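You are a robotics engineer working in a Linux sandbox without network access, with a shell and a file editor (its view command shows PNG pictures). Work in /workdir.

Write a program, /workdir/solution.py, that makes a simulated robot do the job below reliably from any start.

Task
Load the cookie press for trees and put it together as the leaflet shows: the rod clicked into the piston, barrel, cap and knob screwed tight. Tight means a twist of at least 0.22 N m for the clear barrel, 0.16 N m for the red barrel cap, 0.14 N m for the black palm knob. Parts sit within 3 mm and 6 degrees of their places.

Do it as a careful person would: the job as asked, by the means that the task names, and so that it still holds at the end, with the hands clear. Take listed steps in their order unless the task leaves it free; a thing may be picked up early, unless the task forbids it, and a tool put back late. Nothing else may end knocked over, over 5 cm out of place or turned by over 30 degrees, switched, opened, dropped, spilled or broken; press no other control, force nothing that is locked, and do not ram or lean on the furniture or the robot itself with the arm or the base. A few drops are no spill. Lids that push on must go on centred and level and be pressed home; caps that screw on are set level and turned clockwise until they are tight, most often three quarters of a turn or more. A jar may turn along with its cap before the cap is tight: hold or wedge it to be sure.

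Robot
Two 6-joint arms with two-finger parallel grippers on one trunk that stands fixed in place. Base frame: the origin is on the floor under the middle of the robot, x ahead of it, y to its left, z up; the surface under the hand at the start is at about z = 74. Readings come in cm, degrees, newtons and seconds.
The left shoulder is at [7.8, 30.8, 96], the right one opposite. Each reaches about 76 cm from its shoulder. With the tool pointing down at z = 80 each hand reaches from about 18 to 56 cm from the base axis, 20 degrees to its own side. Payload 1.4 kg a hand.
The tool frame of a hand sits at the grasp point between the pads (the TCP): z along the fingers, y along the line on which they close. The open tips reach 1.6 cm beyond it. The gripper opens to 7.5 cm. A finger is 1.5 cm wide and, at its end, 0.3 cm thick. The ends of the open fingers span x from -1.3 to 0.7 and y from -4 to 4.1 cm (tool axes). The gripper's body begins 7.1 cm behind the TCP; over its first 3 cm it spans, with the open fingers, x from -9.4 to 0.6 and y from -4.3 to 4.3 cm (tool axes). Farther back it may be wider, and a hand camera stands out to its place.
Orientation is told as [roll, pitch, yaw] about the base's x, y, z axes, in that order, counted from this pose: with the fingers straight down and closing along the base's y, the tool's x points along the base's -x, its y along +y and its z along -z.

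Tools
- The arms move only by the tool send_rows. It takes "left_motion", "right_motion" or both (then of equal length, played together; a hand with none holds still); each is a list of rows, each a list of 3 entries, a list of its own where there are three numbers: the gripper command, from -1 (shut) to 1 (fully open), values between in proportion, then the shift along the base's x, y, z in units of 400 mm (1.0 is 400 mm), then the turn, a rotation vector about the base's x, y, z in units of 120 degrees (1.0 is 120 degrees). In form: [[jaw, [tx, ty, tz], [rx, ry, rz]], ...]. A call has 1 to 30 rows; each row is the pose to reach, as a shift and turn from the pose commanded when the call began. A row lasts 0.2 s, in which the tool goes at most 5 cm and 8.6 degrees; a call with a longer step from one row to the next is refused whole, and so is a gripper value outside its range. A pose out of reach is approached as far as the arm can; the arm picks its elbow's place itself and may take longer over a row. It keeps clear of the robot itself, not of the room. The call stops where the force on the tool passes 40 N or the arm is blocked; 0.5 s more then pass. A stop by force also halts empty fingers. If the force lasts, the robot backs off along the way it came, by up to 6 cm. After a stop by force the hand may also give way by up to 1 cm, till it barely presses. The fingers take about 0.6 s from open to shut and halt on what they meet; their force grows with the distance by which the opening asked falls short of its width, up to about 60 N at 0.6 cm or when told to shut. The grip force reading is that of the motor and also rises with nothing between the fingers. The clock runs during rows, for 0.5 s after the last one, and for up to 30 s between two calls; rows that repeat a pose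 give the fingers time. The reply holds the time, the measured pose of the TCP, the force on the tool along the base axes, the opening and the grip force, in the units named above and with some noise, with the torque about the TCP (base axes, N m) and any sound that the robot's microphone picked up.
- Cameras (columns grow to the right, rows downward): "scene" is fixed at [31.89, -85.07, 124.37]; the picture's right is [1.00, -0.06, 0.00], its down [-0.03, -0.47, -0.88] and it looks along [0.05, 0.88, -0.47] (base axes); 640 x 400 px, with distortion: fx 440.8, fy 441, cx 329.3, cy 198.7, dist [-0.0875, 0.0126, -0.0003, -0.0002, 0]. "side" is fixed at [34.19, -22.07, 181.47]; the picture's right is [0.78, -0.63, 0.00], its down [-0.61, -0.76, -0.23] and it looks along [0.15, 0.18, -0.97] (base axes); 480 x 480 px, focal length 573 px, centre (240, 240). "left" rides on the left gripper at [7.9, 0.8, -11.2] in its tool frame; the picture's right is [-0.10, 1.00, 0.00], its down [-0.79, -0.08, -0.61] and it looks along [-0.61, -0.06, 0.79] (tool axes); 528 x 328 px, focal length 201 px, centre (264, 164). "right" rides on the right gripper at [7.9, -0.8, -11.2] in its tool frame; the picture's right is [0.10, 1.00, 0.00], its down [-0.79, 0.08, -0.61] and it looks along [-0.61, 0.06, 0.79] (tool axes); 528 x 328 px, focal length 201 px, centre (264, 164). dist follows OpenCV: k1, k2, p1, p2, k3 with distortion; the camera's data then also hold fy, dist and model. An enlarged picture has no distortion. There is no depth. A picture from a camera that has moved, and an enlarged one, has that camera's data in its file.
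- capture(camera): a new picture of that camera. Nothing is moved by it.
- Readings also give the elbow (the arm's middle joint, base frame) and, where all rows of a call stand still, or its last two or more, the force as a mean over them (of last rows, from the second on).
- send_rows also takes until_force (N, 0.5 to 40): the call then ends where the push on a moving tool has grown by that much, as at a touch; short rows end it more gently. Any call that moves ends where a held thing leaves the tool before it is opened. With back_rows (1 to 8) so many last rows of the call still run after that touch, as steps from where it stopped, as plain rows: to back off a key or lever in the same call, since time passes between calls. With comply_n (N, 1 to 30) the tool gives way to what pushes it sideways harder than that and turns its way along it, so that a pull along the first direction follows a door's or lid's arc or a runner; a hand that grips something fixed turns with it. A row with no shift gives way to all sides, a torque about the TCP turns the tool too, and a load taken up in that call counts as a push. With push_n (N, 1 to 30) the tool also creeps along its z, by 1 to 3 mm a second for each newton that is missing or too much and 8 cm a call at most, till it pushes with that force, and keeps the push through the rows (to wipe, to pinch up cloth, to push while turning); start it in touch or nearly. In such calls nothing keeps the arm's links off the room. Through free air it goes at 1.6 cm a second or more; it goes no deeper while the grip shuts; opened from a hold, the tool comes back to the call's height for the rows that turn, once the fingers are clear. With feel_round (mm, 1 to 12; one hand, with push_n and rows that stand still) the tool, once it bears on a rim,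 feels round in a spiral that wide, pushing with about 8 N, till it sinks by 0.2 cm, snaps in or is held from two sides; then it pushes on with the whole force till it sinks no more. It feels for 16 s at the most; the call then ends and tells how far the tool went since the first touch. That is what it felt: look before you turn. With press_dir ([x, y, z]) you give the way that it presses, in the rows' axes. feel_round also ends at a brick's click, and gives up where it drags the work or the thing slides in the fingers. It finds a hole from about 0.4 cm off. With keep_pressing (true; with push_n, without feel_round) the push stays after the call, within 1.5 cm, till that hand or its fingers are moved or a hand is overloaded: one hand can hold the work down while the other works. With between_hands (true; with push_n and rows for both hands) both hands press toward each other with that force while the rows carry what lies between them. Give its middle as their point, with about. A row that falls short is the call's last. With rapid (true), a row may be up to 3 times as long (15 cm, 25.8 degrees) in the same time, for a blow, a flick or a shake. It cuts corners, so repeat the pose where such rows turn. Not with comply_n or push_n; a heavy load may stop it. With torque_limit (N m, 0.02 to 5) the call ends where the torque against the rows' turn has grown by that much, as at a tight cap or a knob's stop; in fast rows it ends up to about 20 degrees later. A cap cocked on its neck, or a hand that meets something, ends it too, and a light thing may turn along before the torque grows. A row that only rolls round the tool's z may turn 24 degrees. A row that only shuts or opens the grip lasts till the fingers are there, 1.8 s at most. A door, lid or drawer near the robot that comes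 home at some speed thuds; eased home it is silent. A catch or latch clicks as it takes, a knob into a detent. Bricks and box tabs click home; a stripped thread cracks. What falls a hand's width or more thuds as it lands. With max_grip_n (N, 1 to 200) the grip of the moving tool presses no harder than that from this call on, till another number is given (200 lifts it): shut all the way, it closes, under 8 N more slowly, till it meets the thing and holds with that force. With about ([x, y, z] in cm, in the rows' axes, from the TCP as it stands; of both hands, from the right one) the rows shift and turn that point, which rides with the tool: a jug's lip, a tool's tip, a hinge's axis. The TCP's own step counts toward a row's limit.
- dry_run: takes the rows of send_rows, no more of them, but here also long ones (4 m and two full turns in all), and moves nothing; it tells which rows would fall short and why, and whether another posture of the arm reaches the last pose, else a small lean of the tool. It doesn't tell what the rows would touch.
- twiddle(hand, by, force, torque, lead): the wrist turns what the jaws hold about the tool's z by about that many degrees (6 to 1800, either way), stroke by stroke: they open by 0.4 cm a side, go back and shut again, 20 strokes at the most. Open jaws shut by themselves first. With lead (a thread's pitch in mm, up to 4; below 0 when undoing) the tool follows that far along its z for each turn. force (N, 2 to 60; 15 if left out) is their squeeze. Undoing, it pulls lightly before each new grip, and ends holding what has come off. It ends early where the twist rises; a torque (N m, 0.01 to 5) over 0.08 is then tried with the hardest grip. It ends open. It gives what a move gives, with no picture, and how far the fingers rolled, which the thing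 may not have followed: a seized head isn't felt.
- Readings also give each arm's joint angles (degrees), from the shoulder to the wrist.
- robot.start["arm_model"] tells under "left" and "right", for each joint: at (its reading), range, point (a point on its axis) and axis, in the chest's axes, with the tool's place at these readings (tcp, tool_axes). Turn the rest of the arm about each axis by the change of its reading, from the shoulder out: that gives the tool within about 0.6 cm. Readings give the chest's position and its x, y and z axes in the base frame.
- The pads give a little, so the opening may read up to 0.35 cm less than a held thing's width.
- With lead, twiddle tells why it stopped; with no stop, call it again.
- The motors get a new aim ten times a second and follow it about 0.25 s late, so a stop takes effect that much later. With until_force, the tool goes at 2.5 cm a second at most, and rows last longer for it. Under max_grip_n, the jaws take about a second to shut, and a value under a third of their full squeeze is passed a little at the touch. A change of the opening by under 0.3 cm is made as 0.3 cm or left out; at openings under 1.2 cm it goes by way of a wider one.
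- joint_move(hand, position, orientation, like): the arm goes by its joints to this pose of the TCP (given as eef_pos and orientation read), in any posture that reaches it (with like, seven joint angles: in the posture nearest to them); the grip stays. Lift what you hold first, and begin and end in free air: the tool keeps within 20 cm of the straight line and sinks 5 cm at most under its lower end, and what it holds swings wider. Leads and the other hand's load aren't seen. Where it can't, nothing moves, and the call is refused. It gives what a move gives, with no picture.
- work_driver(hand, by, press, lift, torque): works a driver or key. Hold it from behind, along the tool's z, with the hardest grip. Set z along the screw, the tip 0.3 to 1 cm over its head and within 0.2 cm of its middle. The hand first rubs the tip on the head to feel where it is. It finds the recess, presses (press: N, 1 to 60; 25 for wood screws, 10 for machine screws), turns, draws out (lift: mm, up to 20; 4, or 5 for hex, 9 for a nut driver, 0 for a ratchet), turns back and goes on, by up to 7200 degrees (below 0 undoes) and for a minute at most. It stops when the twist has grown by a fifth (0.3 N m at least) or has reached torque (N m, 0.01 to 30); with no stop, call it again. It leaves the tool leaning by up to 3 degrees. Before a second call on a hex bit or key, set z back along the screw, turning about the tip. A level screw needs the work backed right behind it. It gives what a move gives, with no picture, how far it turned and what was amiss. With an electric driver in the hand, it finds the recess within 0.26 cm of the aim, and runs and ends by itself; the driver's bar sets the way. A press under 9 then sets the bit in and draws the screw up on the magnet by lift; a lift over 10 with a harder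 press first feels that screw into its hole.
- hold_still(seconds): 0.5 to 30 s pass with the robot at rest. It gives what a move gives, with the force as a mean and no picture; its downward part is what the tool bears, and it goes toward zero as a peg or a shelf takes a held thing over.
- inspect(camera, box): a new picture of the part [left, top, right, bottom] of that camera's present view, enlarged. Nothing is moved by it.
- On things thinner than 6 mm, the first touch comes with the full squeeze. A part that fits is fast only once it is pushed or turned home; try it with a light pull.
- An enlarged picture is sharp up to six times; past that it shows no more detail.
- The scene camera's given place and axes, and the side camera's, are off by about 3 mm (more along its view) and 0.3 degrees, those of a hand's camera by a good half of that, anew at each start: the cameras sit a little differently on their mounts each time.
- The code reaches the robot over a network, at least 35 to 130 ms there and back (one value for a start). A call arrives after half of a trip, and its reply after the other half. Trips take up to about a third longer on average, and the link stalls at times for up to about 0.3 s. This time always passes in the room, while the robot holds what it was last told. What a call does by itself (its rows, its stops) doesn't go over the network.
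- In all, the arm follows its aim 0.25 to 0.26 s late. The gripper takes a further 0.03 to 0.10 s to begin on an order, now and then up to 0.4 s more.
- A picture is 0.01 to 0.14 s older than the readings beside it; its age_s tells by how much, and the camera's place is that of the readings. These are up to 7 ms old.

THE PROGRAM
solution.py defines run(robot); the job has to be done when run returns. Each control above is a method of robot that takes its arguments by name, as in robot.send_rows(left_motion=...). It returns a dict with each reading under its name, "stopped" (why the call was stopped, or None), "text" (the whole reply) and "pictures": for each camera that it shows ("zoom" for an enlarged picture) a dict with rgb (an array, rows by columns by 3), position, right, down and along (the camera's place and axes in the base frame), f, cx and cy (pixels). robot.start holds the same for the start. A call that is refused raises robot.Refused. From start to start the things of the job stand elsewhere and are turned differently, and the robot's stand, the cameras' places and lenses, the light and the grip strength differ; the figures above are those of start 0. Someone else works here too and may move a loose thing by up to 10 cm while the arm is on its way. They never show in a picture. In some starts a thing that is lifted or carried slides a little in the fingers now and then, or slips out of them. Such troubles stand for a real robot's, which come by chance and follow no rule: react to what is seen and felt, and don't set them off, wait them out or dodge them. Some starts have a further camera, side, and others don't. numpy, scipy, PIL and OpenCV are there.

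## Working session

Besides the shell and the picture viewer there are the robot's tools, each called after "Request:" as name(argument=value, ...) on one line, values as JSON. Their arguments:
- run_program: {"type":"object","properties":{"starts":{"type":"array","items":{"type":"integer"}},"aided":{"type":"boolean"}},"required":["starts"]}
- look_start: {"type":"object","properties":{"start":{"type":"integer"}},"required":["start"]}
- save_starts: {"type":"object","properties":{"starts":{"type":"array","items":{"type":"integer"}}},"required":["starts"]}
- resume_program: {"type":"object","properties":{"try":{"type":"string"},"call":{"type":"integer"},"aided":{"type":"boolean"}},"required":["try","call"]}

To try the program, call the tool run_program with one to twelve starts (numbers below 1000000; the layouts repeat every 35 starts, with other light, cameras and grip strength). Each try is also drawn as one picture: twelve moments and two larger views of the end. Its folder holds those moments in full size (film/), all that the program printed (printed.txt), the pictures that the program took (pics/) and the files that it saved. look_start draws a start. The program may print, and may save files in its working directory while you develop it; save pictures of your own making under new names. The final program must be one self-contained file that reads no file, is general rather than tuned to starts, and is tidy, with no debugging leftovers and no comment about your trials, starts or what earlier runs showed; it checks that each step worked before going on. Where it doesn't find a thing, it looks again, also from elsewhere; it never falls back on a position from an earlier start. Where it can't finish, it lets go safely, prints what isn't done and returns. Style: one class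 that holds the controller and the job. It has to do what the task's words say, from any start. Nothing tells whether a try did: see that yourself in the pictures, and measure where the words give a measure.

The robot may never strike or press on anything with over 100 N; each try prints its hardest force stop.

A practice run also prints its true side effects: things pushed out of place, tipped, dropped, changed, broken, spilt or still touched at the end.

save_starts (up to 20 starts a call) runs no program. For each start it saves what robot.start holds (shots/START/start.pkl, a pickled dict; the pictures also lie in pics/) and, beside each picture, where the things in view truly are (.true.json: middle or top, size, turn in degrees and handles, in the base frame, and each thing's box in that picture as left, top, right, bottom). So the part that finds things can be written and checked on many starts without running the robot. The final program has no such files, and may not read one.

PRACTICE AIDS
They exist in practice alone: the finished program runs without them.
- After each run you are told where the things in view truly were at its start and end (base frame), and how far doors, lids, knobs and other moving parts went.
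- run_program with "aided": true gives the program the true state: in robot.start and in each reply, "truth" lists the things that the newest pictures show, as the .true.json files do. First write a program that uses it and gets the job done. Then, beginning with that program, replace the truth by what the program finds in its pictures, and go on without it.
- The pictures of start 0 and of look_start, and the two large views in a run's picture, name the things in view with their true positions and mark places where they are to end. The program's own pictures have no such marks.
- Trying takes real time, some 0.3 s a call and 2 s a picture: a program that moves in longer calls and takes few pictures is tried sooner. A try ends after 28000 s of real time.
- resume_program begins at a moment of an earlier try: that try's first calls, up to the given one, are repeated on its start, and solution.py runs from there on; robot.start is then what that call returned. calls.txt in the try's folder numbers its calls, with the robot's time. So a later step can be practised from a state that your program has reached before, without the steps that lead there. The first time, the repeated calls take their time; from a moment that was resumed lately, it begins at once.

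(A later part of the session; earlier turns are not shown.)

```bash
cd /workdir && for s in 21 16 3; do echo == $s; grep -n "would meet" runs/030_start$s/log.txt | head -3 | sed -e "s/{'.*as far as the arm can.: //" | cut -c1-260; done; ./lg runs/030_start21 1 190 | awk '/STEP 2/{f=1} f{print} /TROUBLE/{if(f)exit}' | tail -32
```

```text
== 21
145:#78 t90 send l n2 j-1.00 d[-0.19  0.28 -0.36]  p [23.14, -10.22, 78.68] F [-1.2, 2.4, 9.9] T [0.24, -0.28, 0.12] w 4.97 g 16.3  "row 2 (row 2: the arm would meet the robot's body; short by 0.5 cm and 1.0 degrees)"}
147:#79 t90 send l n2 j-1.00 d[-0.2   0.29 -0.37]  p [23.15, -10.22, 78.67] F [-1.6, 4.5, 11.5] T [0.23, -0.26, 0.13] w 4.97 g 16.7  "row 2 (row 2: the arm would meet the robot's body; short by 0.5 cm and 1.0 degrees)"}
149:#80 t91 send l n2 j-1.00 d[-0.21  0.29 -0.36]  p [23.18, -10.22, 78.68] F [-2.1, 2.4, 12.0] T [0.24, -0.27, 0.11] w 4.97 g 16.4  "row 2 (row 2: the arm would meet the robot's body; short by 0.5 cm and 1.0 degrees)"}
== 16
229:#130 t141 send r n6 j-1.00 d[-2.22 -3.49 -4.5 ]  p [26.67, 3.14, 83.28] F [1.1, 0.4, 5.3] T [0.13, 0.0, -0.02] w 5.05 g 32.2  "row 6 (row 6: the arm would meet the robot's body; short by 0.7 cm and 1.0 degrees)"}
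== 3
718:#502 t641 send r n3 j-1.00 d[-0.64  0.11 -1.6 ]  p [26.15, -1.76, 85.89] F [0.1, -0.8, 29.6] T [-0.18, -0.11, 0.06] w 5.89 g 51.2  "row 2 (row 2: the arm would meet the robot's body; short by 1.1 cm and 1.0 degrees)"}
720:#503 t642 send r n12 j-1.00 d[-1.85  2.12 -8.34]  p [26.12, -1.77, 85.88] F [0.2, 0.7, 28.5] T [-0.27, -0.12, 0.02] w 5.85 g 51.6  "row 1 (row 1: the arm would meet the robot's body; short by 0.4 cm and 1.0 degrees)"}
722:#504 t643 send r n12 j-1.00 d[-1.84  2.16 -8.34]  p [26.12, -1.77, 85.88] F [0.8, 0.0, 29.7] T [-0.22, -0.11, 0.01] w 5.85 g 50.9  "row 1 (row 1: the arm would meet the robot's body; short by 0.5 cm and 1.0 degrees)"}
SHORT []
#89 t98 send l n2 j-1.00 d[-0.1  -0.01 -0.51]  p [23.2, -10.26, 78.69] F [-2.0, 3.2, 10.6] T [0.25, -0.23, 0.08] w 4.97 g 15.9  {'left hand out of reach, approached as far as the arm can': "
SHORT []
#90 t98 send l n2 j-1.00 d[-0.1   0.   -0.51]  p [23.22, -10.27, 78.66] F [-2.0, 4.6, 12.6] T [0.3, -0.29, 0.14] w 4.97 g 16.9  
#91 t100 send l n2 j-1.00 d[-0.11  0.02 -0.49]  p [23.22, -10.28, 78.67] F [-2.1, 4.8, 11.7] T [0.26, -0.3, 0.11] w 4.97 g 16.5  {'left hand out of reach, approached as far as the arm can': 
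SHORT []
#92 t100 send l n2 j-1.00 d[-0.11  0.03 -0.5 ]  p [23.23, -10.29, 78.67] F [-3.4, 4.0, 12.6] T [0.24, -0.3, 0.08] w 4.97 g 16.5  {'left hand out of reach, approached as far as the arm can': 
SHORT []
#93 t101 send l n2 j-1.00 d[-0.12  0.04 -0.5 ]  p [23.22, -10.32, 78.66] F [-2.4, 3.8, 11.3] T [0.29, -0.25, 0.11] w 4.97 g 16.4  {'left hand out of reach, approached as far as the arm can':
SHORT []
#94 t102 send l n2 j-1.00 d[-0.11  0.07 -0.49]  p [23.22, -10.32, 78.66] F [-1.8, 4.2, 12.4] T [0.25, -0.29, 0.13] w 4.97 g 16.4  {'left hand out of reach, approached as far as the arm can':
SHORT []
#95 t103 send l n2 j-1.00 d[-0.1   0.07  0.09]  p [23.23, -10.33, 78.66] F [-2.8, 3.9, 11.0] T [0.28, -0.27, 0.13] w 4.97 g 16.7  
#96 t104 send l n2 j-1.00 d[-0.11  0.08  0.09]  p [23.23, -10.34, 78.66] F [-2.8, 4.6, 11.6] T [0.25, -0.3, 0.1] w 4.97 g 16.6  
#97 t105 send l n2 j-1.00 d[-0.1   0.09  0.09]  p [23.28, -10.32, 78.66] F [-1.8, 2.6, 12.4] T [0.28, -0.29, 0.15] w 4.97 g 16.3  
#98 t106 send l n2 j-1.00 d[-0.15  0.07  0.09]  p [23.25, -10.34, 78.65] F [-2.4, 3.0, 12.0] T [0.23, -0.28, 0.15] w 4.97 g 16.6  
#99 t107 send l n2 j-1.00 d[-0.12  0.09  0.1 ]  p [23.26, -10.34, 78.65] F [-1.7, 3.8, 13.0] T [0.24, -0.3, 0.09] w 4.97 g 16.7  
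#100 t108 send l n2 j-1.00 d[-0.13  0.1   0.09]  p [23.26, -10.35, 78.65] F [-1.9, 3.2, 11.4] T [0.26, -0.26, 0.09] w 4.97 g 16.8  
#101 t109 send l n2 j-1.00 d[-0.13  0.11  0.09]  p [23.27, -10.36, 78.65] F [-2.4, 3.3, 10.6] T [0.26, -0.27, 0.11] w 4.97 g 17.0  
#102 t110 send l n2 j-1.00 d[-0.14  0.12  0.09]  p [23.27, -10.37, 78.65] F [-2.0, 3.4, 12.2] T [0.27, -0.28, 0.09] w 4.97 g 16.7  
#103 t111 send l n2 j-1.00 d[-0.14  0.13  0.09]  p [23.27, -10.4, 78.66] F [-2.7, 2.9, 11.9] T [0.27, -0.27, 0.09] w 4.97 g 16.0  
#104 t112 send l n2 j-1.00 d[-0.14  0.16  0.08]  p [23.28, -10.4, 78.66] F [-1.7, 4.3, 11.3] T [0.28, -0.27, 0.12] w 4.97 g 16.4  
#105 t114 send l n3 j-1.00 d[ 1.32 -1.09 -0.89]  p [24.98, -13.0, 78.59] F [-1.2, 0.8, 10.1] T [0.15, -0.23, 0.08] w 4.93 g 16.3  
#106 t115 send l n4 j-1.00 d[ 1.7  -2.6  -0.07]  p [26.34, -15.17, 78.48] F [-1.7, 2.3, 5.8] T [0.05, -0.19, 0.08] w 4.93 g 16.4  
#107 t116 send l n4 j-1.00 d[ 1.36 -2.17 -0.11]  p [27.12, -16.39, 78.5] F [-5.0, 4.6, 24.0] T [4.14, 1.59, 0.52] w 4.93 g 16.5  
#108 t118 send l n2 j0.53 d[0. 0. 0.]  p [27.14, -16.38, 78.51] F [-3.0, 3.8, 20.9] T [3.18, 1.21, 0.31] w 5.74 g 0.1  
#109 t119 send l n4 j0.53 d[ 0.05 -0.01  4.68]  p [26.35, -14.72, 79.06] F [1.2, -0.9, -1.9] T [-0.05, -0.06, 0.04] w 5.74 g 0.1  
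STALE left [ 0.04 -0.46  4.1 ] [ 1.2 -0.9 -1.9]
  @110 left  ring sup 0.53 sur 21 m1.0 sh1.0 REJECT ring c[24.02 -9.71 75.27] tilt 1.1 true [26.8, -15.2, 75.3] tilt 0 yaw -55.0
  @111 left  ring sup 0.61 sur 15 m1.0 sh1.0 ring c[ 23.67 -10.57  75.34] tilt 2.2 true [26.8, -15.2, 75.3] tilt 0 yaw -55.0
FORGET disc confirm_seat
TROUBLE the disc does not sit in its place | confirm_seat:1607 < drop_in:1600
```

```bash
cd /workdir && ./lg runs/030_start21 1 170 | awk '/STEP 2/{f=1} f{print} /#80/{if(f)exit}' | tail -16; ls runs/030_start21/film runs/030_start21/pics | head -60 | tr '\n' ' '
```

```text
  @67 left  ring sup 0.71 sur 11 m1.0 sh0.9 ring c[23.84 -9.31 75.31] tilt 0.2 true [23.8, -9.7, 75.3] tilt 0 yaw -51.0
  @68 scene disc sup 0.94 sur 2 m1.0 sh0.4 disc c[24.37 -9.06 79.57] tilt 0.4 true [24.2, -9.3, 79.6] tilt 1 yaw 164.0
#69 t82 send l n3 j-1.00 d[-0.5  -0.28 -1.9 ]  p [23.0, -9.85, 78.86] F [-0.3, 0.7, 1.2] T [0.06, 0.01, -0.04] w 4.97 g 17.0  
  @70 left  disc sup 0.80 sur 0 m1.0 sh0.8 disc c[24.04 -9.32 77.78] tilt 0.3 true [23.9, -9.6, 77.8] tilt 1 yaw 164.0
  @71 left  ring sup 0.59 sur 2 m1.0 sh0.5 ring c[23.87 -9.36 75.32] tilt 0.3 true [23.8, -9.7, 75.3] tilt 0 yaw -51.0
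#72 t84 send l n2 j-1.00 d[-0.2  -0.11 -0.47]  p [23.04, -10.19, 78.79] F [0.1, 0.6, 5.5] T [0.14, -0.04, -0.03] w 4.97 g 16.3  
#73 t85 send l n2 j-1.00 d[-0.11  0.21 -0.44]  p [23.16, -10.14, 78.77] F [-0.5, 3.2, 5.1] T [0.1, -0.11, 0.07] w 4.97 g 16.8  
#74 t86 send l n2 j-1.00 d[-0.23  0.18 -0.43]  p [23.13, -10.16, 78.75] F [-1.7, 3.6, 6.0] T [0.13, -0.2, 0.08] w 4.97 g 16.6  
#75 t87 send l n2 j-1.00 d[-0.19  0.21 -0.42]  p [23.02, -10.21, 78.72] F [-1.6, 2.9, 8.5] T [0.18, -0.17, 0.1] w 4.97 g 16.2  
#76 t88 send l n2 j-1.00 d[-0.08  0.27 -0.4 ]  p [23.07, -10.21, 78.69] F [-1.8, 4.0, 10.3] T [0.26, -0.24, 0.13] w 4.97 g 16.7  
#77 t88 send l n2 j-1.00 d[-0.13  0.27 -0.37]  p [23.13, -10.21, 78.67] F [-2.1, 2.2, 12.5] T [0.29, -0.3, 0.15] w 4.97 g 16.5  
#78 t90 send l n2 j-1.00 d[-0.19  0.28 -0.36]  p [23.14, -10.22, 78.68] F [-1.2, 2.4, 9.9] T [0.24, -0.28, 0.12] w 4.97 g 16.3  {'left hand out of reach, approached as fa
SHORT []
#79 t90 send l n2 j-1.00 d[-0.2   0.29 -0.37]  p [23.15, -10.22, 78.67] F [-1.6, 4.5, 11.5] T [0.23, -0.26, 0.13] w 4.97 g 16.7  {'left hand out of reach, approached as f
SHORT []
#80 t91 send l n2 j-1.00 d[-0.21  0.29 -0.36]  p [23.18, -10.22, 78.68] F [-2.1, 2.4, 12.0] T [0.24, -0.27, 0.11] w 4.97 g 16.4  {'left hand out of reach, approached as f
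runs/030_start21/film: 00_0s.png 01_43s.png 02_99s.png 03_144s.png 04_210s.png 05_285s.png 06_363s.png 07_434s.png 08_470s.png 09_515s.png 10_587s.png 11_659s.png  runs/030_start21/pics: 000_left.json 000_left.png 000_right.json 000_right.png 000_scene.json 000_scene.png 000_side.json 000_side.png 003_scene.json 003_scene.png 004_zoom.json 004_zoom.png 005_zoom.json 005_zoom.png 006_zoom.json 006_zoom.png 007_zoom.json 007_zoom.png 008_zoom.json 008_zoom.png 009_zoom.json 009_zoom.png 011_zoom.json 011_zoom.png 012_zoom.json 012_zoom.png 013_zoom.json 013_zoom.png 014_zoom.json 014_zoom.png 015_zoom.json 015_zoom.png 017_zoom.json 017_zoom.png 018_zoom.json 018_zoom.png 019_zoom.json 019_zoom.png 020_zoom.json 020_zoom.png 021_zoom.json 021_zoom.png 024_left.json 024_left.png 025_zoom.json 
```

View /workdir/runs/030_start21/film.png

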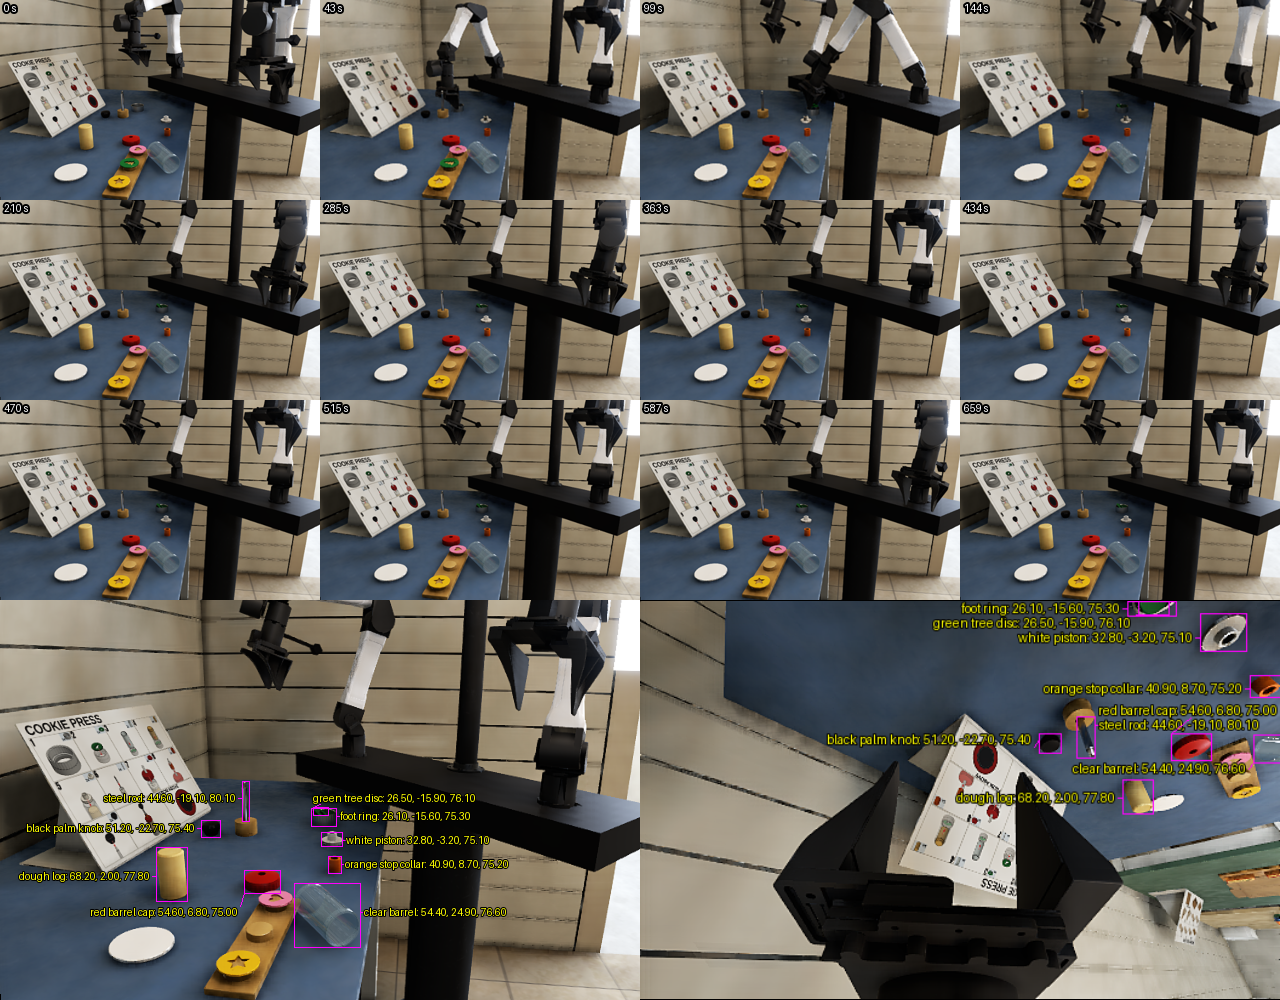

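```bash
cd /workdir && ./lg runs/030_start2 1 175 | awk '/wrong way/{f=1} f{print} /slipped/{if(f)exit}' | grep -vE "^  @.* (star|heart|coaster|leaflet|dough|piston|collar|knob|cap|rod|holder|disc) " | head -52
```

```text
TROUBLE the barrel is the wrong way up | mind_ends:1748 < mind_ends:106 < set_on_thread:1756 < screw_on:1790
#127 t141 send l n2 j1.00 d[0. 0. 0.]  p [25.86, 37.68, 106.13] F [-0.2, 0.0, -0.8] T [0.0, 0.01, 0.02] w 7.5 g 0.1  
#128 t143 send r n4 j-1.00 d[ 0.02 -0.02  3.25]  p [28.28, -9.46, 86.98] F [0.1, 0.5, -2.4] T [0.05, -0.05, 0.03] w 5.0 g 31.4  
  @129 scene ring sup 0.71 sur 1 m1.0 sh0.7 ring c[28.96 -9.82 75.35] tilt 0.2 true [28.4, -10.0, 75.3] tilt 0 yaw 155.0
FETCH barrel
SETDOWN barrel right [ 42.54 -15.54  76.57] [-0.71  0.71  0.  ]
#130 t151 send r n29 j-1.00 d[12.24 -4.12 -6.71]  p [40.97, -13.62, 80.32] F [-1.2, -0.9, -0.2] T [-0.03, 0.02, 0.03] w 5.0 g 31.6  
  @131 right barrel sup 0.69 sur 1 m1.0 sh0.8 barrel c[ 39.44 -12.04  80.05] tilt 91.2 true [39.2, -12.1, 80.1] tilt 91 yaw -138.0
#132 t153 send r n3 j-1.00 d[-0.49  0.01 -2.73]  p [40.55, -13.53, 77.74] F [-4.3, 0.0, 0.8] T [-0.06, -0.03, -0.03] w 5.0 g 31.4  
  @133 right barrel sup 0.68 sur 0 m1.0 sh0.8 barrel c[ 39.08 -11.95  77.54] tilt 89.9 true [38.8, -11.8, 77.6] tilt 90 yaw -134.0
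#134 t154 send r n5 j-1.00 d[-0.09 -0.05 -1.21]  p [40.44, -13.54, 76.75] F [0.8, 0.4, 1.3] T [-0.09, -0.05, 0.02] w 5.0 g 31.5  
#135 t155 send r n2 j-1.00 d[ 0.06 -0.02 -0.17]  p [40.44, -13.54, 76.72] F [-4.0, -0.8, 0.8] T [-0.03, -0.06, -0.01] w 5.0 g 31.9  
#136 t156 send r n2 j-1.00 d[ 0.06 -0.01 -0.14]  p [40.49, -13.56, 76.69] F [-1.9, -0.9, 1.3] T [-0.1, -0.06, 0.01] w 5.0 g 30.8  
#137 t158 send r n2 j-1.00 d[ 0.01  0.   -0.11]  p [40.47, -13.51, 76.68] F [-1.1, 0.5, 2.9] T [-0.12, -0.08, 0.05] w 5.0 g 31.0  
#138 t159 send r n2 j0.87 d[0. 0. 0.]  p [40.31, -13.61, 76.62] F [0.7, 0.9, -0.5] T [-0.03, 0.07, 0.0] w 7.0 g 0.0  
#139 t160 send r n5 j0.87 d[-0.   -0.04  6.31]  p [40.38, -13.52, 82.35] F [-1.0, 0.0, -0.6] T [-0.01, -0.03, -0.01] w 7.0 g 0.1  
  @140 right barrel sup 0.67 sur 1 m1.0 sh1.0 barrel c[ 39.13 -11.74  76.57] tilt 90.0 true [39.0, -11.6, 76.6] tilt 90 yaw -135.0
TAKE barrel right merit 8.9 tool z [ 0.35 -0.35 -0.87]
#141 t162 send r n2 j0.88 d[0. 0. 0.]  p [40.41, -13.53, 82.45] F [0.6, 0.7, 0.1] T [0.0, 0.02, -0.01] w 7.0 g 0.0  
#142 t167 send r n24 j0.88 d[-3.79  2.86  2.72]  p [36.65, -10.7, 85.18] F [0.9, 1.4, -0.1] T [-0.03, -0.02, 0.01] w 7.0 g 0.2  
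#143 t168 send r n4 j0.88 d[-0.06  1.83 -3.46]  p [36.66, -8.85, 82.01] F [1.9, 2.6, -0.1] T [-0.04, 0.05, -0.04] w 7.0 g 0.0  
  @144 right barrel sup 0.85 sur 1 m1.0 sh1.0 barrel c[ 39.15 -11.7   76.57] tilt 90.0 true [39.0, -11.6, 76.6] tilt 90 yaw -135.0
  @145 right barrel sup 0.80 sur 5 m1.0 sh1.0 barrel c[ 39.09 -11.61  76.56] tilt 90.0 true [39.0, -11.6, 76.6] tilt 90 yaw -135.0
  @146 scene barrel sup 0.82 sur 9 m1.0 sh0.9 barrel c[ 39.14 -11.63  76.55] tilt 90.0 true [39.0, -11.6, 76.6] tilt 90 yaw -135.0
#147 t171 send r n4 j0.88 d[-0.12  0.14 -4.13]  p [36.48, -8.6, 78.03] F [0.0, -0.2, 1.4] T [-0.02, 0.02, -0.01] w 7.0 g 0.0  
  @148 right barrel sup 0.79 sur 3 m1.0 sh1.0 barrel c[ 39.11 -11.62  76.56] tilt 90.0 true [39.0, -11.6, 76.6] tilt 90 yaw -135.0
#149 t173 send r n4 j0.88 d[-0.06  0.01 -1.39]  p [36.45, -8.63, 76.81] F [0.0, -0.5, 3.7] T [0.06, 0.16, 0.01] w 7.0 g 0.1  
#150 t174 send r n2 j-1.00 d[0. 0. 0.] {'max_grip_n': 35} p [36.53, -8.71, 76.61] F [0.4, 0.3, 0.1] T [-0.01, -0.04, 0.0] w 5.0 g 31.1  
#151 t176 send r n4 j-1.00 d[ 0.02 -0.05  5.  ]  p [36.19, -8.99, 81.04] F [-0.6, -1.5, -0.5] T [0.0, -0.06, 0.04] w 5.0 g 31.3  
  @152 right barrel sup 0.72 sur 1 m1.0 sh0.8 barrel c[ 38.81 -11.94  80.99] tilt 89.8 true [38.7, -11.9, 80.9] tilt 90 yaw -133.0
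#153 t178 send r n21 j-1.00 d[-7.66 -0.4   6.52]  p [36.64, -8.85, 91.95] F [1.6, 2.0, -1.4] T [0.02, 0.03, 0.01] w 2.67 g 0.1 stopped in row 4 (right hand): the held thing le
#154 t179 hold r  {'seconds': 1} p [36.63, -8.86, 91.92] F [-0.1, -0.5, 0.7] T [0.01, 0.0, 0.01] w 0.0 g 40.0  
FORGET barrel mind_load
TROUBLE the barrel slipped out of the right hand | mind_load:1032 < play:1018 < play:112 < follow:1046 < travel:1149 < bring:1427 < insert:1574 < set_on_thread:1751 < screw_on
```

```bash
cd /workdir && ./lg runs/030_start16 1 175 | awk '/wrong way/{f=1} f{print} /slipped/{if(f)exit}' | grep -vE "^  @.* (star|heart|coaster|leaflet|dough|piston|collar|knob|cap|rod|holder|disc) |STALE" | tail -44
```

```text
TROUBLE the ring is not where it was | check:1354 < insert:1575 < set_on_thread:1751 < screw_on:1790
#168 t185 send r n2 j-1.00 d[-0.1  -0.49 -0.78]  p [26.13, 2.14, 86.08] F [-1.1, 0.2, 0.7] T [-0.04, 0.01, -0.01] w 5.02 g 32.3  
#169 t186 send r n2 j-1.00 d[-0.23 -0.43 -0.77]  p [25.97, 1.78, 85.46] F [0.4, 1.2, 0.0] T [-0.06, 0.04, 0.01] w 5.02 g 32.5  
#170 t187 send r n2 j-1.00 d[-0.16 -0.36 -0.62]  p [25.79, 1.4, 84.78] F [-0.5, -0.4, 0.7] T [-0.04, 0.01, 0.0] w 5.02 g 32.6  
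#171 t188 send l n2 j1.00 d[0. 0. 0.]  p [26.51, 38.37, 106.63] F [-0.9, -0.1, -0.1] T [0.05, -0.03, -0.01] w 7.49 g 0.1  
#172 t190 send r n3 j-1.00 d[ 0.   -0.01  1.29]  p [25.76, 1.27, 85.82] F [-0.7, 0.4, -1.5] T [0.06, -0.04, 0.02] w 5.02 g 32.0  
  @177 right ring sup 0.86 sur 6 m1.0 sh1.0 ring c[32.75 54.63 74.67] tilt 7.4 true [24.8, -0.6, 75.3] tilt 0 yaw -61.0
FETCH barrel
SETDOWN barrel right [33.  1. 74.] [0. 0. 1.]
#179 t198 send r n4 j-1.00 d[ 7.2   0.07 -0.31]  p [32.97, 1.32, 85.65] F [-1.0, -0.3, 0.0] T [0.01, -0.02, 0.03] w 5.02 g 32.6  
  @180 right barrel sup 0.76 sur 0 m1.0 sh0.8 barrel c[33.02  1.   82.67] tilt 0.3 true [33.2, 1.3, 82.8] tilt 1 yaw -138.0
#181 t200 send r n3 j-1.00 d[-0.02  0.03 -2.88]  p [33.01, 1.44, 82.96] F [-0.6, 0.6, -0.8] T [-0.04, 0.02, 0.02] w 5.02 g 32.3  
  @182 right barrel sup 0.76 sur 0 m1.0 sh0.8 barrel c[33.09  1.1  80.01] tilt 0.5 true [33.3, 1.4, 80.1] tilt 2 yaw -139.0
#183 t201 send r n5 j-1.00 d[-0.09 -0.06 -1.27]  p [32.97, 1.51, 81.92] F [-0.9, -0.8, 1.3] T [0.0, 0.02, -0.01] w 5.02 g 32.9  
#184 t203 send r n3 j-1.00 d[-0.03 -0.15 -0.26]  p [33.05, 1.54, 81.88] F [-0.2, -0.1, 1.2] T [-0.17, 0.09, 0.04] w 5.02 g 32.7  
#185 t204 send r n3 j-1.00 d[-0.11 -0.18 -0.22]  p [33.12, 1.46, 81.9] F [-1.0, -1.9, 0.9] T [0.05, -0.02, 0.01] w 5.02 g 32.7  
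#186 t205 send r n3 j-1.00 d[-0.18 -0.1  -0.24]  p [33.07, 1.55, 81.89] F [-0.1, 0.0, 1.1] T [-0.09, 0.05, 0.01] w 5.02 g 32.7  
#187 t206 send r n3 j-1.00 d[-0.13 -0.19 -0.23]  p [33.03, 1.58, 81.86] F [-1.3, -1.9, 4.9] T [-0.17, 0.15, -0.01] w 5.02 g 32.9  
#188 t207 send r n2 j-1.00 d[0.41 0.4  0.52]  p [33.08, 1.64, 81.94] F [-0.1, 0.0, 2.0] T [-0.03, 0.08, 0.01] w 5.02 g 32.3  
#189 t208 send r n2 j-1.00 d[0.05 0.06 0.08]  p [33.1, 1.73, 81.98] F [-0.7, 0.3, 2.5] T [-0.13, 0.09, -0.02] w 5.02 g 32.7  
#190 t209 send r n2 j-1.00 d[0.02 0.09 0.04]  p [33.13, 1.84, 81.97] F [-1.0, -0.2, 3.8] T [-0.16, 0.1, 0.05] w 5.02 g 32.3  
#191 t210 send r n2 j0.87 d[0. 0. 0.]  p [33.11, 1.79, 81.93] F [-0.8, -0.7, 0.9] T [0.04, -0.04, 0.0] w 6.99 g 0.0  
#192 t212 send r n5 j0.87 d[-3.89 -5.12  2.74]  p [29.28, -3.25, 84.36] F [0.2, 1.9, -1.1] T [0.05, -0.01, -0.05] w 6.99 g 0.1  
  @193 right barrel sup 0.80 sur 3 m1.0 sh1.0 barrel c[33.83  1.98 79.  ] tilt 0.2 true [34.1, 2.3, 79.0] tilt 0 yaw -138.0
TAKE barrel left merit 10.1 tool z [ 0.61 -0.61 -0.5 ]
#194 t216 send r n17 j0.87 d[ -3.14 -34.29  21.59]  p [25.99, -37.61, 106.02] F [-0.9, 0.4, -2.0] T [-0.04, -0.07, -0.01] w 6.99 g 0.1  
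#195 t217 send l n2 j0.88 d[0. 0. 0.]  p [26.51, 38.37, 106.63] F [0.4, -0.6, 1.1] T [0.04, 0.0, -0.01] w 7.18 g 0.0  
#196 t221 send l n16 j0.88 d[  7.33 -36.55 -19.03]  p [34.0, 1.73, 87.96] F [-0.3, -0.5, 2.1] T [0.03, 0.05, 0.06] w 7.18 g 0.1  
  @197 left  barrel sup 0.75 sur 2 m1.0 sh0.5 barrel c[33.78  2.05 79.01] tilt 0.2 true [34.1, 2.3, 79.0] tilt 0 yaw -138.0
FORGET cap scan
FORGET holder scan
  @200 left  barrel sup 0.87 sur 3 m1.0 sh0.5 barrel c[33.8   2.03 79.03] tilt 0.3 true [34.1, 2.3, 79.0] tilt 0 yaw -138.0
  @201 scene barrel sup 0.78 sur 2 m1.0 sh1.0 barrel c[33.79  2.01 79.03] tilt 0.2 true [34.1, 2.3, 79.0] tilt 0 yaw -138.0
#202 t224 send l n4 j0.88 d[-0.41  0.09 -4.16]  p [33.57, 1.86, 83.6] F [-1.6, -0.6, 2.8] T [0.05, -0.01, 0.06] w 7.18 g 0.1  
  @203 left  barrel sup 0.60 sur 2 m1.0 sh0.9 barrel c[33.79  1.98 79.03] tilt 0.2 true [34.1, 2.3, 79.0] tilt 0 yaw -138.0
#204 t226 send l n4 j0.88 d[-0.01 -0.09 -0.95]  p [33.4, 1.82, 82.61] F [0.1, 0.1, 0.2] T [0.03, 0.0, -0.01] w 7.18 g 0.1  
#205 t226 send l n2 j0.88 d[ 0.27 -0.11 -0.03]  p [33.56, 1.78, 82.49] F [-2.7, 1.4, 1.4] T [0.0, 0.01, 0.01] w 7.18 g 0.1  
#206 t228 send l n2 j-1.00 d[0. 0. 0.] {'max_grip_n': 35} p [33.7, 1.72, 82.55] F [-0.1, 0.5, 0.2] T [0.06, 0.04, 0.02] w 5.05 g 32.4  
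#207 t230 send l n5 j-1.00 d[ 0.09 -0.03  5.11]  p [33.48, 1.98, 86.83] F [0.7, -0.2, -2.7] T [-0.03, -0.04, -0.03] w 5.05 g 33.2  
  @208 left  barrel sup 0.64 sur 2 m1.0 sh0.9 barrel c[33.55  2.23 83.29] tilt 2.9 true [33.7, 2.6, 83.2] tilt 2 yaw -138.0
#209 t236 send l n24 j-1.00 d[-0.82 53.41 -0.05]  p [32.98, 55.13, 89.18] F [0.4, -0.7, 1.9] T [-0.03, 0.05, 0.09] w 2.66 g 0.0 stopped in row 24 (left hand): the held thing l
#210 t237 hold r  {'seconds': 1} p [26.01, -37.64, 106.05] F [0.4, 0.9, 0.2] T [0.02, 0.02, 0.01] w 6.99 g 0.1  
FORGET barrel mind_load
TROUBLE the barrel slipped out of the left hand | mind_load:1032 < play:1018 < play:112 < follow:1046 < travel:1149 < bring:1427 < insert:1574 < set_on_thread:1751 < screw_on:
```

```bash
cd /workdir && ./lg runs/030_start16 1 175 | awk '/wrong way/{f=1} f{print} /ring is not where/{if(f)exit}' | grep -vE "^  @.* (star|heart|coaster|leaflet|dough|piston|collar|knob|cap|rod|holder|disc) |STALE" | tail -42 | cut -c1-150; ls runs/030_start16/ov | grep -E "^(16[0-9]|17[0-9])_ring"
```

```text
TROUBLE the barrel is the wrong way up | mind_ends:1748 < mind_ends:106 < set_on_thread:1756 < screw_on:1790
#136 t143 send l n2 j1.00 d[0. 0. 0.]  p [26.5, 38.35, 106.58] F [-0.4, -1.1, -0.3] T [0.0, -0.04, 0.01] w 7.49 g 0.1  
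#137 t144 send r n4 j-1.00 d[ 0.02 -0.01  3.28]  p [25.29, 0.95, 83.67] F [2.4, 1.8, -1.9] T [0.13, -0.06, 0.06] w 5.05 g 31.8  
  @138 scene ring sup 0.23 sur 0 m1.0 sh0.9 REJECT ring c[26.72  2.85 75.39] tilt 0.2 true [25.3, 0.2, 75.3] tilt 0 yaw -59.0
  @139 scene ring sup 0.14 sur 1 m1.0 sh0.9 REJECT ring c[26.72  2.85 75.39] tilt 0.2 true [25.3, 0.2, 75.3] tilt 0 yaw -59.0
FORGET ring scan
FETCH barrel
SETDOWN barrel right [ 26.   -19.    76.57] [0. 1. 0.]
#142 t154 send r n30 j-1.00 d[  0.91 -17.4    0.79]  p [25.84, -17.14, 84.02] F [-0.3, 1.2, 0.2] T [-0.06, 0.05, 0.01] w 5.05 g 31.5  
#143 t155 send r n2 j-1.00 d[-0.15  0.01 -4.57]  p [25.85, -17.17, 79.46] F [0.0, -0.2, 1.6] T [-0.04, 0.04, -0.01] w 5.05 g 32.2  
  @144 right barrel sup 0.80 sur 2 m1.0 sh0.8 barrel c[ 25.75 -14.68  79.6 ] tilt 90.2 true [25.7, -14.5, 79.2] tilt 91 yaw 177.0
#145 t157 send r n3 j-1.00 d[ 0.23  0.68 -2.22]  p [25.96, -16.47, 77.24] F [-0.9, -1.4, -0.9] T [-0.06, 0.01, -0.02] w 5.05 g 31.8  
  @146 right barrel sup 0.81 sur 0 m1.0 sh0.8 barrel c[ 25.88 -14.02  77.35] tilt 90.4 true [25.8, -13.8, 77.1] tilt 91 yaw 176.0
#147 t158 send r n5 j-1.00 d[ 0.11  0.02 -1.04]  p [25.97, -16.18, 76.68] F [-1.4, -0.6, 4.6] T [-0.18, 0.05, -0.01] w 5.05 g 31.7  
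#148 t160 send r n4 j-1.00 d[-1.82 -2.62 -2.84]  p [25.81, -16.59, 76.75] F [0.5, 0.4, 3.4] T [-0.47, 0.14, 0.07] w 5.02 g 29.4 stopped in row 4 (righ
#149 t161 hold r  {'seconds': 1} p [25.81, -16.55, 76.74] F [-0.6, 1.3, 1.1] T [-0.22, 0.04, -0.02] w 5.02 g 29.6  
SHORT ['stops so far: 1, the hardest at 40 N']
#150 t162 send r n2 j0.87 d[0. 0. 0.]  p [26.53, -16.58, 76.91] F [1.9, 1.0, 1.8] T [-0.21, 0.09, 0.15] w 6.99 g 0.1  
#151 t164 send r n6 j0.87 d[ 0.05 -0.02  7.8 ]  p [25.85, -16.54, 84.42] F [-0.4, -1.2, -1.6] T [0.06, -0.05, 0.0] w 6.99 g 0.0  
  @152 right barrel sup 0.89 sur 6 m1.0 sh1.0 barrel c[ 25.65 -14.27  76.58] tilt 90.1 true [25.7, -13.8, 76.6] tilt 90 yaw -179.0
TAKE barrel right merit 9.9 tool z [ 0.01 -0.5  -0.87]
#153 t165 send r n2 j0.88 d[0. 0. 0.]  p [25.87, -16.55, 84.41] F [0.2, -0.4, -0.9] T [0.07, -0.01, -0.01] w 6.99 g 0.1  
#154 t171 send r n25 j0.88 d[-0.95  3.64  3.6 ]  p [24.95, -13.15, 87.96] F [1.3, 2.3, -0.4] T [-0.02, 0.0, -0.01] w 6.99 g 0.0  
#155 t172 send r n4 j0.88 d[ 0.73  1.51 -5.68]  p [25.57, -11.55, 82.41] F [-1.1, -1.8, 0.3] T [0.05, 0.0, -0.09] w 6.99 g 0.0  
  @156 right barrel sup 0.88 sur 5 m1.0 sh1.0 barrel c[ 25.43 -14.12  76.58] tilt 90.1 true [25.7, -13.8, 76.6] tilt 90 yaw -179.0
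  @157 right barrel sup 0.84 sur 2 m1.0 sh1.0 barrel c[ 25.43 -14.09  76.58] tilt 90.2 true [25.7, -13.8, 76.6] tilt 90 yaw -179.0
  @158 scene barrel sup 0.84 sur 2 m1.0 sh0.8 barrel c[ 25.43 -14.08  76.59] tilt 90.1 true [25.7, -13.8, 76.6] tilt 90 yaw -179.0
#159 t175 send r n4 j0.88 d[-0.22  0.47 -3.83]  p [25.4, -11.05, 78.56] F [0.4, -1.1, 1.3] T [0.05, -0.04, 0.03] w 6.99 g 0.0  
  @160 right barrel sup 0.82 sur 0 m1.0 sh1.0 barrel c[ 25.42 -14.07  76.59] tilt 90.1 true [25.7, -13.8, 76.6] tilt 90 yaw -179.0
#161 t176 send r n4 j0.88 d[-0.1  -0.07 -1.29]  p [25.32, -11.07, 77.34] F [-0.2, -1.3, 1.4] T [-0.04, 0.01, 0.04] w 6.99 g 0.1  
#162 t178 send r n2 j-1.00 d[0. 0. 0.] {'max_grip_n': 35} p [25.31, -11.05, 77.2] F [0.8, 1.7, -0.4] T [-0.01, 0.01, 0.03] w 5.02 g 32.8  
#163 t179 send r n4 j-1.00 d[-0.01 -0.08  5.  ]  p [25.41, -11.14, 81.76] F [0.4, 3.0, -1.2] T [0.02, 0.0, 0.0] w 5.02 g 32.1  
  @164 right barrel sup 0.81 sur 0 m1.0 sh0.8 barrel c[ 25.51 -14.09  81.14] tilt 90.4 true [25.7, -13.8, 81.0] tilt 90 yaw -178.0
#165 t184 send r n20 j-1.00 d[ 1.16 14.2   5.27]  p [26.29, 2.55, 86.88] F [1.6, 1.0, 0.9] T [-0.08, 0.04, 0.03] w 5.02 g 32.5  
  @166 right barrel sup 0.77 sur 1 m1.0 sh0.8 barrel c[26.39  2.3  83.97] tilt 2.0 true [26.6, 2.5, 83.9] tilt 1 yaw -131.0
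  @167 scene ring sup 0.17 sur 1 m1.0 sh0.9 REJECT ring c[26.72  2.85 75.39] tilt 0.2 true [24.8, -0.6, 75.3] tilt 0 yaw -61.0
FORGET ring check
TROUBLE the ring is not where it was | check:1354 < insert:1575 < set_on_thread:1751 < screw_on:1790
167_ring.png
177_ring.png
```

```bash
cd /workdir && cat src/p2_fit.py
```

```text
# ---------------------------------------------------------------- pictures

# Ranges of hue in degrees, saturation and brightness.
TINTS = {
    "table": ((200, 232), (0.16, 0.7), (0.14, 0.7)),
    "red": ((-14, 9), (0.55, 1), (0.12, 1)),
    "orange": ((8, 29), (0.62, 1), (0.12, 1)),
    "yellow": ((32, 58), (0.68, 1), (0.45, 1)),
    "wood": ((24, 50), (0.3, 0.8), (0.15, 0.85)),
    "tan": ((28, 60), (0.2, 0.7), (0.25, 1)),
    "green": ((90, 185), (0.25, 1), (0.03, 1)),
    "pink": ((-50, -5), (0.2, 0.62), (0.35, 1)),
    "white": ((-90, 270), (0, 0.22), (0.33, 1)),
    "black": ((-90, 270), (0, 1), (0, 0.17)),
    "steel": ((-90, 270), (0, 1), (0, 1)),
    "clear": ((150, 228), (0.04, 0.5), (0.2, 1)),
}


def tinted(colours, tint):
    low, high = np.array(TINTS[tint], np.float32).T
    return ((colours >= low) & (colours <= high)).all(-1)


def as_view(picture):
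    """A picture freed of distortion, with its colours, and in tones with even noise."""
    rgb, f = np.asarray(picture["rgb"], np.uint8), picture["f"]
    centre = np.array([picture["cx"], picture["cy"]]) - 0.5
    distortion = np.array(picture.get("dist", np.zeros(5)), float)
    if distortion.any():
        rgb = cv2.undistort(rgb, np.array([[f, 0, centre[0]], [0, f, centre[1]], UP]), distortion)
    axes = np.stack([picture["right"], picture["down"], picture["along"]], 1)
    colours = cv2.cvtColor(cv2.GaussianBlur(rgb.astype(np.float32) / 255, (0, 0), 0.8), cv2.COLOR_RGB2HSV)
    colours[..., 0] = (colours[..., 0] + 90) % 360 - 90
    return Record(rgb=rgb, f=f, centre=centre, size=np.array(rgb.shape[1::-1]), bulge=distortion[0],
                  pose=(np.array(picture["position"], float), turn(turn_vector(axes))), colours=colours,
                  tone=cv2.GaussianBlur(16 * np.sqrt(rgb.astype(np.float32) + 8), (0, 0), 0.8))


def project(view, points):
    local = (points - view.pose[0]) @ view.pose[1]
    return view.centre + view.f * local[..., :2] / np.maximum(local[..., 2:], 0.1)


def framed(view, points, border=3):
    pixels = project(view, points)
    return ((pixels > border) & (pixels < view.size - 1 - border)).all(-1)


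def sample(image, pixels):
    """An image's values at the pixels, or at its border for those beyond it."""
    column, row = (np.clip(pixels[..., k] + 0.5, 0, image.shape[1 - k] - 1).astype(int) for k in (0, 1))
    return image[row, column]


# ---------------------------------------------------------------- fitting outlines to pictures

def nudged(pose, motion):
    return pose[0] + motion[:3], turn(motion[3:6]) @ pose[1]


def visible_outline(view, shape, pose, hidden, count):
    """About so many outline points in the body's frame, less those that can't be seen."""
    points, tangents = outline(shape, (view.pose[0] - pose[0]) @ pose[1], shape.girth / count)
    world = points @ pose[1].T + pose[0]
    seen = framed(view, world) & ~hidden(world)
    return Record(points=points[seen], tangents=tangents[seen], share=seen.mean(), tint=shape.tint,
                  inner=0.8 * points[seen] + 0.1 * shape.height * UP)


def edge_model(view, edges, pose):
    """Pixels and normals of outline points, and their motion as the body shifts, turns, swells."""
    arms = edges.points @ pose[1].T
    local = (arms + pose[0] - view.pose[0]) @ view.pose[1]
    depth, axes = np.maximum(local[:, 2:], 0.1), view.pose[1].T
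    slope = (axes[:2] - (local[:, :2] / depth)[..., None] * axes[2]) * (view.f / depth)[..., None]
    outward = unit(edges.points * [1, 1, 0]) @ pose[1].T
    direction = unit(dot(slope, (edges.tangents @ pose[1].T)[:, None]))
    return Record(pixels=view.centre + view.f * local[:, :2] / depth,
                  normals=direction[:, ::-1] * [1, -1],
                  inner=project(view, edges.inner @ pose[1].T + pose[0]),
                  motion=np.concatenate([slope, np.cross(arms[:, None], slope),
                                         slope @ outward[..., None]], 2))


def nearest_edges(view, pixels, normals, reach):
    """Offset along each normal to the likeliest edge, and the contrast of that edge."""
    offsets = np.arange(-reach - 1.5, reach + 1.6, 0.5)
    profile = 0
    for side in (-1.5, 0, 1.5):
        at = (pixels + side * normals[:, ::-1] * [1, -1])[:, None] + offsets[:, None] * normals[:, None]
        profile = profile + cv2.remap(view.tone, at.astype(np.float32), None, cv2.INTER_LINEAR,
                                      borderMode=cv2.BORDER_REPLICATE) / 3
    slope = np.linalg.norm(profile[:, 2:] - profile[:, :-2], axis=2)
    before, here, after, offsets = slope[:, :-2], slope[:, 1:-1], slope[:, 2:], offsets[2:-2]
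    merit = ((here >= before) & (here > after)) * np.minimum(here, 25)
    best = np.arange(len(pixels)), (merit * np.exp(-1.4 * (offsets / reach) ** 2)).argmax(1)
    bend = np.minimum(before[best] - 2 * here[best] + after[best], -1e-6)
    return offsets[best[1]] + 0.25 * np.clip((before[best] - after[best]) / bend, -1, 1), merit[best]


def edge_maps(view, blur):
    """How strongly an edge runs near each second pixel, for eight directions of its normal."""
    gx, gy = (cv2.Sobel(view.tone, cv2.CV_32F, *order) / 8 for order in ((1, 0), (0, 1)))
    xx, xy, yy = (cv2.pyrDown(dot(a, b)) for a, b in ((gx, gx), (gx, gy), (gy, gy)))
    maps = []
    for c, s in heading(np.arange(8) * np.pi / 8)[:, :2].astype(np.float32):
        strength = np.sqrt(np.clip(c * c * xx + 2 * c * s * xy + s * s * yy, 0, 64)) / 8
        maps.append(cv2.GaussianBlur(strength, (0, 0), blur / 2) * max(1, blur / 3))
    return np.pad(maps - 0.8 * np.mean(maps, 0), ((0, 0), (1, 1), (1, 1)))


def likely_motions(view, model, tint, prior):
    """A few distinct small motions under which the outline lies near edges round its tint."""
    root = np.linalg.cholesky(prior)
    motion = model.motion[..., :6] @ root
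    spread = np.sqrt((motion ** 2).sum((1, 2)).mean())
    if spread < 1.5:
        return [np.zeros(6)]
    random = np.random.default_rng(0)
    maps, matches = edge_maps(view, np.clip(spread / 8, 1.2, 6)), tinted(view.colours, tint)
    bins = np.round(np.arctan2(*model.normals.T[::-1]) * 8 / np.pi).astype(int) % 8
    draws = 1.4 * random.standard_normal((2500, 6))
    for scatter in (0.4, 0.2, None):
        moves = np.tensordot(draws, motion, (1, 2))
        at = np.clip(((model.pixels + moves) / 2 + 1.5).astype(int), 0, np.array(maps.shape[:0:-1]) - 1)
        merit = (120 * maps[bins, at[..., 1], at[..., 0]].mean(1)
                 + 20 * sample(matches, model.inner + moves).mean(1) - dot(draws, draws) / 2)
        draws = draws[np.argsort(-merit)]
        if scatter:
            draws = np.repeat(draws[:60], 20, 0) + scatter * random.standard_normal((1200, 6))
    across, chosen = dot(motion.transpose(2, 0, 1), model.normals), []
    while len(draws) and len(chosen) < 3:
        chosen.append(root @ draws[0])
        draws = draws[((draws - draws[0]) @ across).std(1) > 2]
    return chosen + [np.zeros(6)]


def refine(view, edges, pose, prior, motion):
    """Pulls the outline onto the nearest edges; tells how well it fits and what it measures."""
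    firmness = np.diag([0.0] * 6 + [1 / 0.012 ** 2])
    stiffness = firmness + np.pad(np.linalg.inv(prior), (0, 1))
    motion = np.r_[motion, 0]
    for reach in (7, 5, 4, 3, 2.5):
        model = edge_model(view, edges, nudged(pose, motion))
        rows = dot(model.motion.transpose(2, 0, 1), model.normals).T
        start = model.pixels + model.normals * rows[:, 6:] * motion[6]
        offsets, contrast = nearest_edges(view, start, model.normals, reach)
        values = offsets + rows @ motion
        for _ in range(4):
            misses = values - rows @ motion
            weights = np.clip(contrast / 8, 0, 1) / (1 + (4 * misses / reach) ** 2) * 150 / len(rows)
            info, pull = rows.T @ (rows * weights[:, None]), rows.T @ (weights * values)
            motion = np.linalg.solve(info + stiffness, pull)
    support = np.mean(np.clip((contrast - 1.5) / 3, 0, 1) * np.exp(-(misses / 1.2) ** 2))
    info = info + firmness
    return Record(motion=motion[:6], support=support, surprise=motion @ stiffness @ motion,
                  match=tinted(sample(view.colours, model.inner), edges.tint).mean(), share=edges.share,
                  info=info[:6, :6] - np.outer(info[6, :6], info[6, :6]) / info[6, 6],
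                  pull=pull[:6] - info[6, :6] * pull[6] / info[6, 6])


def fit_outline(view, shape, pose, prior, hidden):
    """The best fit of a body near its expected pose, or None if too little of it is in sight."""
    prior = prior + 1e-7 * np.eye(6)
    few = visible_outline(view, shape, pose, hidden, 200)
    if few.share < 0.3:
        return None
    fits = [refine(view, few, pose, prior, motion)
            for motion in likely_motions(view, edge_model(view, few, pose), shape.tint, prior)]
    motion = max(fits, key=lambda fit: 80 * fit.support + 20 * fit.match - fit.surprise / 2).motion
    many = visible_outline(view, shape, nudged(pose, motion), hidden, 600)
    return refine(view, many, pose, prior, motion) if many.share > 0.3 else None


def missed(results):
    """Whether some look should have shown a thing and none did."""
    return False in results and True not in results


def as_measurement(fit, sight_line):
    """Rows, values and noise by which a fit measures the body's motion against the camera."""
    strength, directions = np.linalg.eigh(fit.info)
    root, directions = np.sqrt(strength[strength > 0.01]), directions.T[strength > 0.01]
    rows = root[:, None] * directions
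    floor = np.diag([0.01 ** 2] * 3 + [(0.25 * DEG) ** 2] * 3)
    floor[:3, :3] += np.outer(sight_line, sight_line) * 0.002 ** 2
    return rows, directions @ fit.pull / root, np.eye(len(root)) + rows @ floor @ rows.T



# ---------------------------------------------------------------- searching pictures

GRID = np.stack(np.meshgrid(np.arange(14.0, 90), np.arange(-70.0, 71), [TABLE_Z], indexing="ij"), -1)[:, :, 0]


def rests(name, fallen):
    """The ways in which a thing may rest: the height of its middle, and how it is turned."""
    shape = SHAPES[name]
    if name == "leaflet":
        return [(13.3, turn(yaw * DEG * UP) @ turn([60 * DEG, 0, 0])) for yaw in range(-170, -9, 5)]
    if name in ("disc", "star", "heart"):
        return [(height, np.eye(3)) for height in (2.35, 0.15)[:1 + fallen]]
    if name == "rack" or name == "rod" and not fallen:
        return []
    ways = [(shape.height / 2, np.eye(3))]
    if name in ("barrel", "dough") or fallen and name in ("rod", "collar"):
        step = 6 if name == "rod" else 15
        ways += [(shape.radius, along(heading(yaw * DEG))) for yaw in range(0, 180, step)]
    return ways


def silhouette(shape, R, sights):
    """Offsets from a thing's middle to points round its silhouette, for many lines of sight."""
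    if shape.flat:
        return np.tile(outline(shape, None, shape.girth / 30)[0] @ R.T, (len(sights), 1, 1))
    side = unit(np.cross(sights, R[:, 2]))[:, None]
    forward = np.cross(R[:, 2], side) * np.sign(sights @ R[:, 2])[:, None, None]
    angles = np.linspace(0, np.pi, 7)[:, None]
    end = shape.radius * (np.cos(angles) * side - np.sin(angles) * forward) + shape.height / 2 * R[:, 2]
    flanks = np.linspace(-0.3, 0.3, 2 + int(shape.height / 3))[:, None] * shape.height * R[:, 2]
    half = np.concatenate([end, shape.radius * side + flanks], 1)
    return np.concatenate([half, -half], 1)


def likeness(view, shape, centres, R):
    """How much the picture looks as if the thing's middle were at each of these places."""
    sights = unit(centres - view.pose[0])
    rim = silhouette(shape, R, sights)
    out = 0.7 * unit(rim - dot(rim, sights[:, None])[..., None] * sights[:, None])
    inside, outside = (sample(view.colours, project(view, centres[:, None] + offsets)) for offsets in
                       (np.concatenate([rim - 0.6 * out, (0.9 if shape.flat else 0.5) * rim], 1), rim + out))
    own, beyond, table = tinted(inside, shape.tint), tinted(outside, shape.tint), tinted(outside, "table")
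    if shape.tint in ("clear", "steel"):
        level = np.median(outside[..., 2], axis=1, keepdims=True) + 0.02
        own, beyond = (matches & (stands_out(colours, level, shape.tint))
                       for matches, colours in ((own, inside), (beyond, outside)))
    ground = (table | tinted(outside, "wood")).mean(1)
    return own.mean(1) - (0.3 if shape.flat else 0.8) * beyond.mean(1) + np.minimum(ground, 0.5)


def stands_out(colours, level, tint):
    """Clear plastic is paler than the table round it, and steel darker, paler or greyer."""
    ratio = colours[..., 2] / level
    if tint == "clear":
        return ratio > 1.13
    return ((ratio < 0.75) | (ratio > 1.4)) & (colours[..., 1] < 0.6) | (colours[..., 1] < 0.2)


def sightings(view, shape, ways, usable):
    """The places of its middle and the turns at which a picture may show the thing, best first."""
    found, chosen = [], []
    cells = (GRID[::2, ::2] if shape.flat else GRID).reshape(-1, 3)
    for height, R in ways:
        centres = cells[framed(view, cells + height * UP, 0)] + height * UP
        merit = likeness(view, shape, centres, R)
        best = np.argsort(-merit)[:min(1500 // len(ways), (merit > 0.9).sum())]
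        found += [(merit[k], centres[k], R) for k in best[usable(centres[best])]]
    for _, centre, R in sorted(found, key=lambda sighting: -sighting[0]):
        sight = centre - view.pose[0]
        if all(np.linalg.norm(np.cross(sight, unit(other - view.pose[0]))) > 2.5
               or abs(R[:, 2] @ turns[:, 2]) < 0.8 for other, turns in chosen):
            chosen.append((centre, R))
        if len(chosen) == 10:
            break
    return chosen


def grazed(centres, radius, points, eye):
    """Which lines from the points to the eye pass through a sphere round one of the centres."""
    rays, offsets = (eye - points)[:, None], centres - points[:, None]
    nearest = np.clip(dot(offsets, rays) / dot(rays, rays), 0, 1)[..., None] * rays
    return (np.linalg.norm(offsets - nearest, axis=2) < radius).any(1)
```

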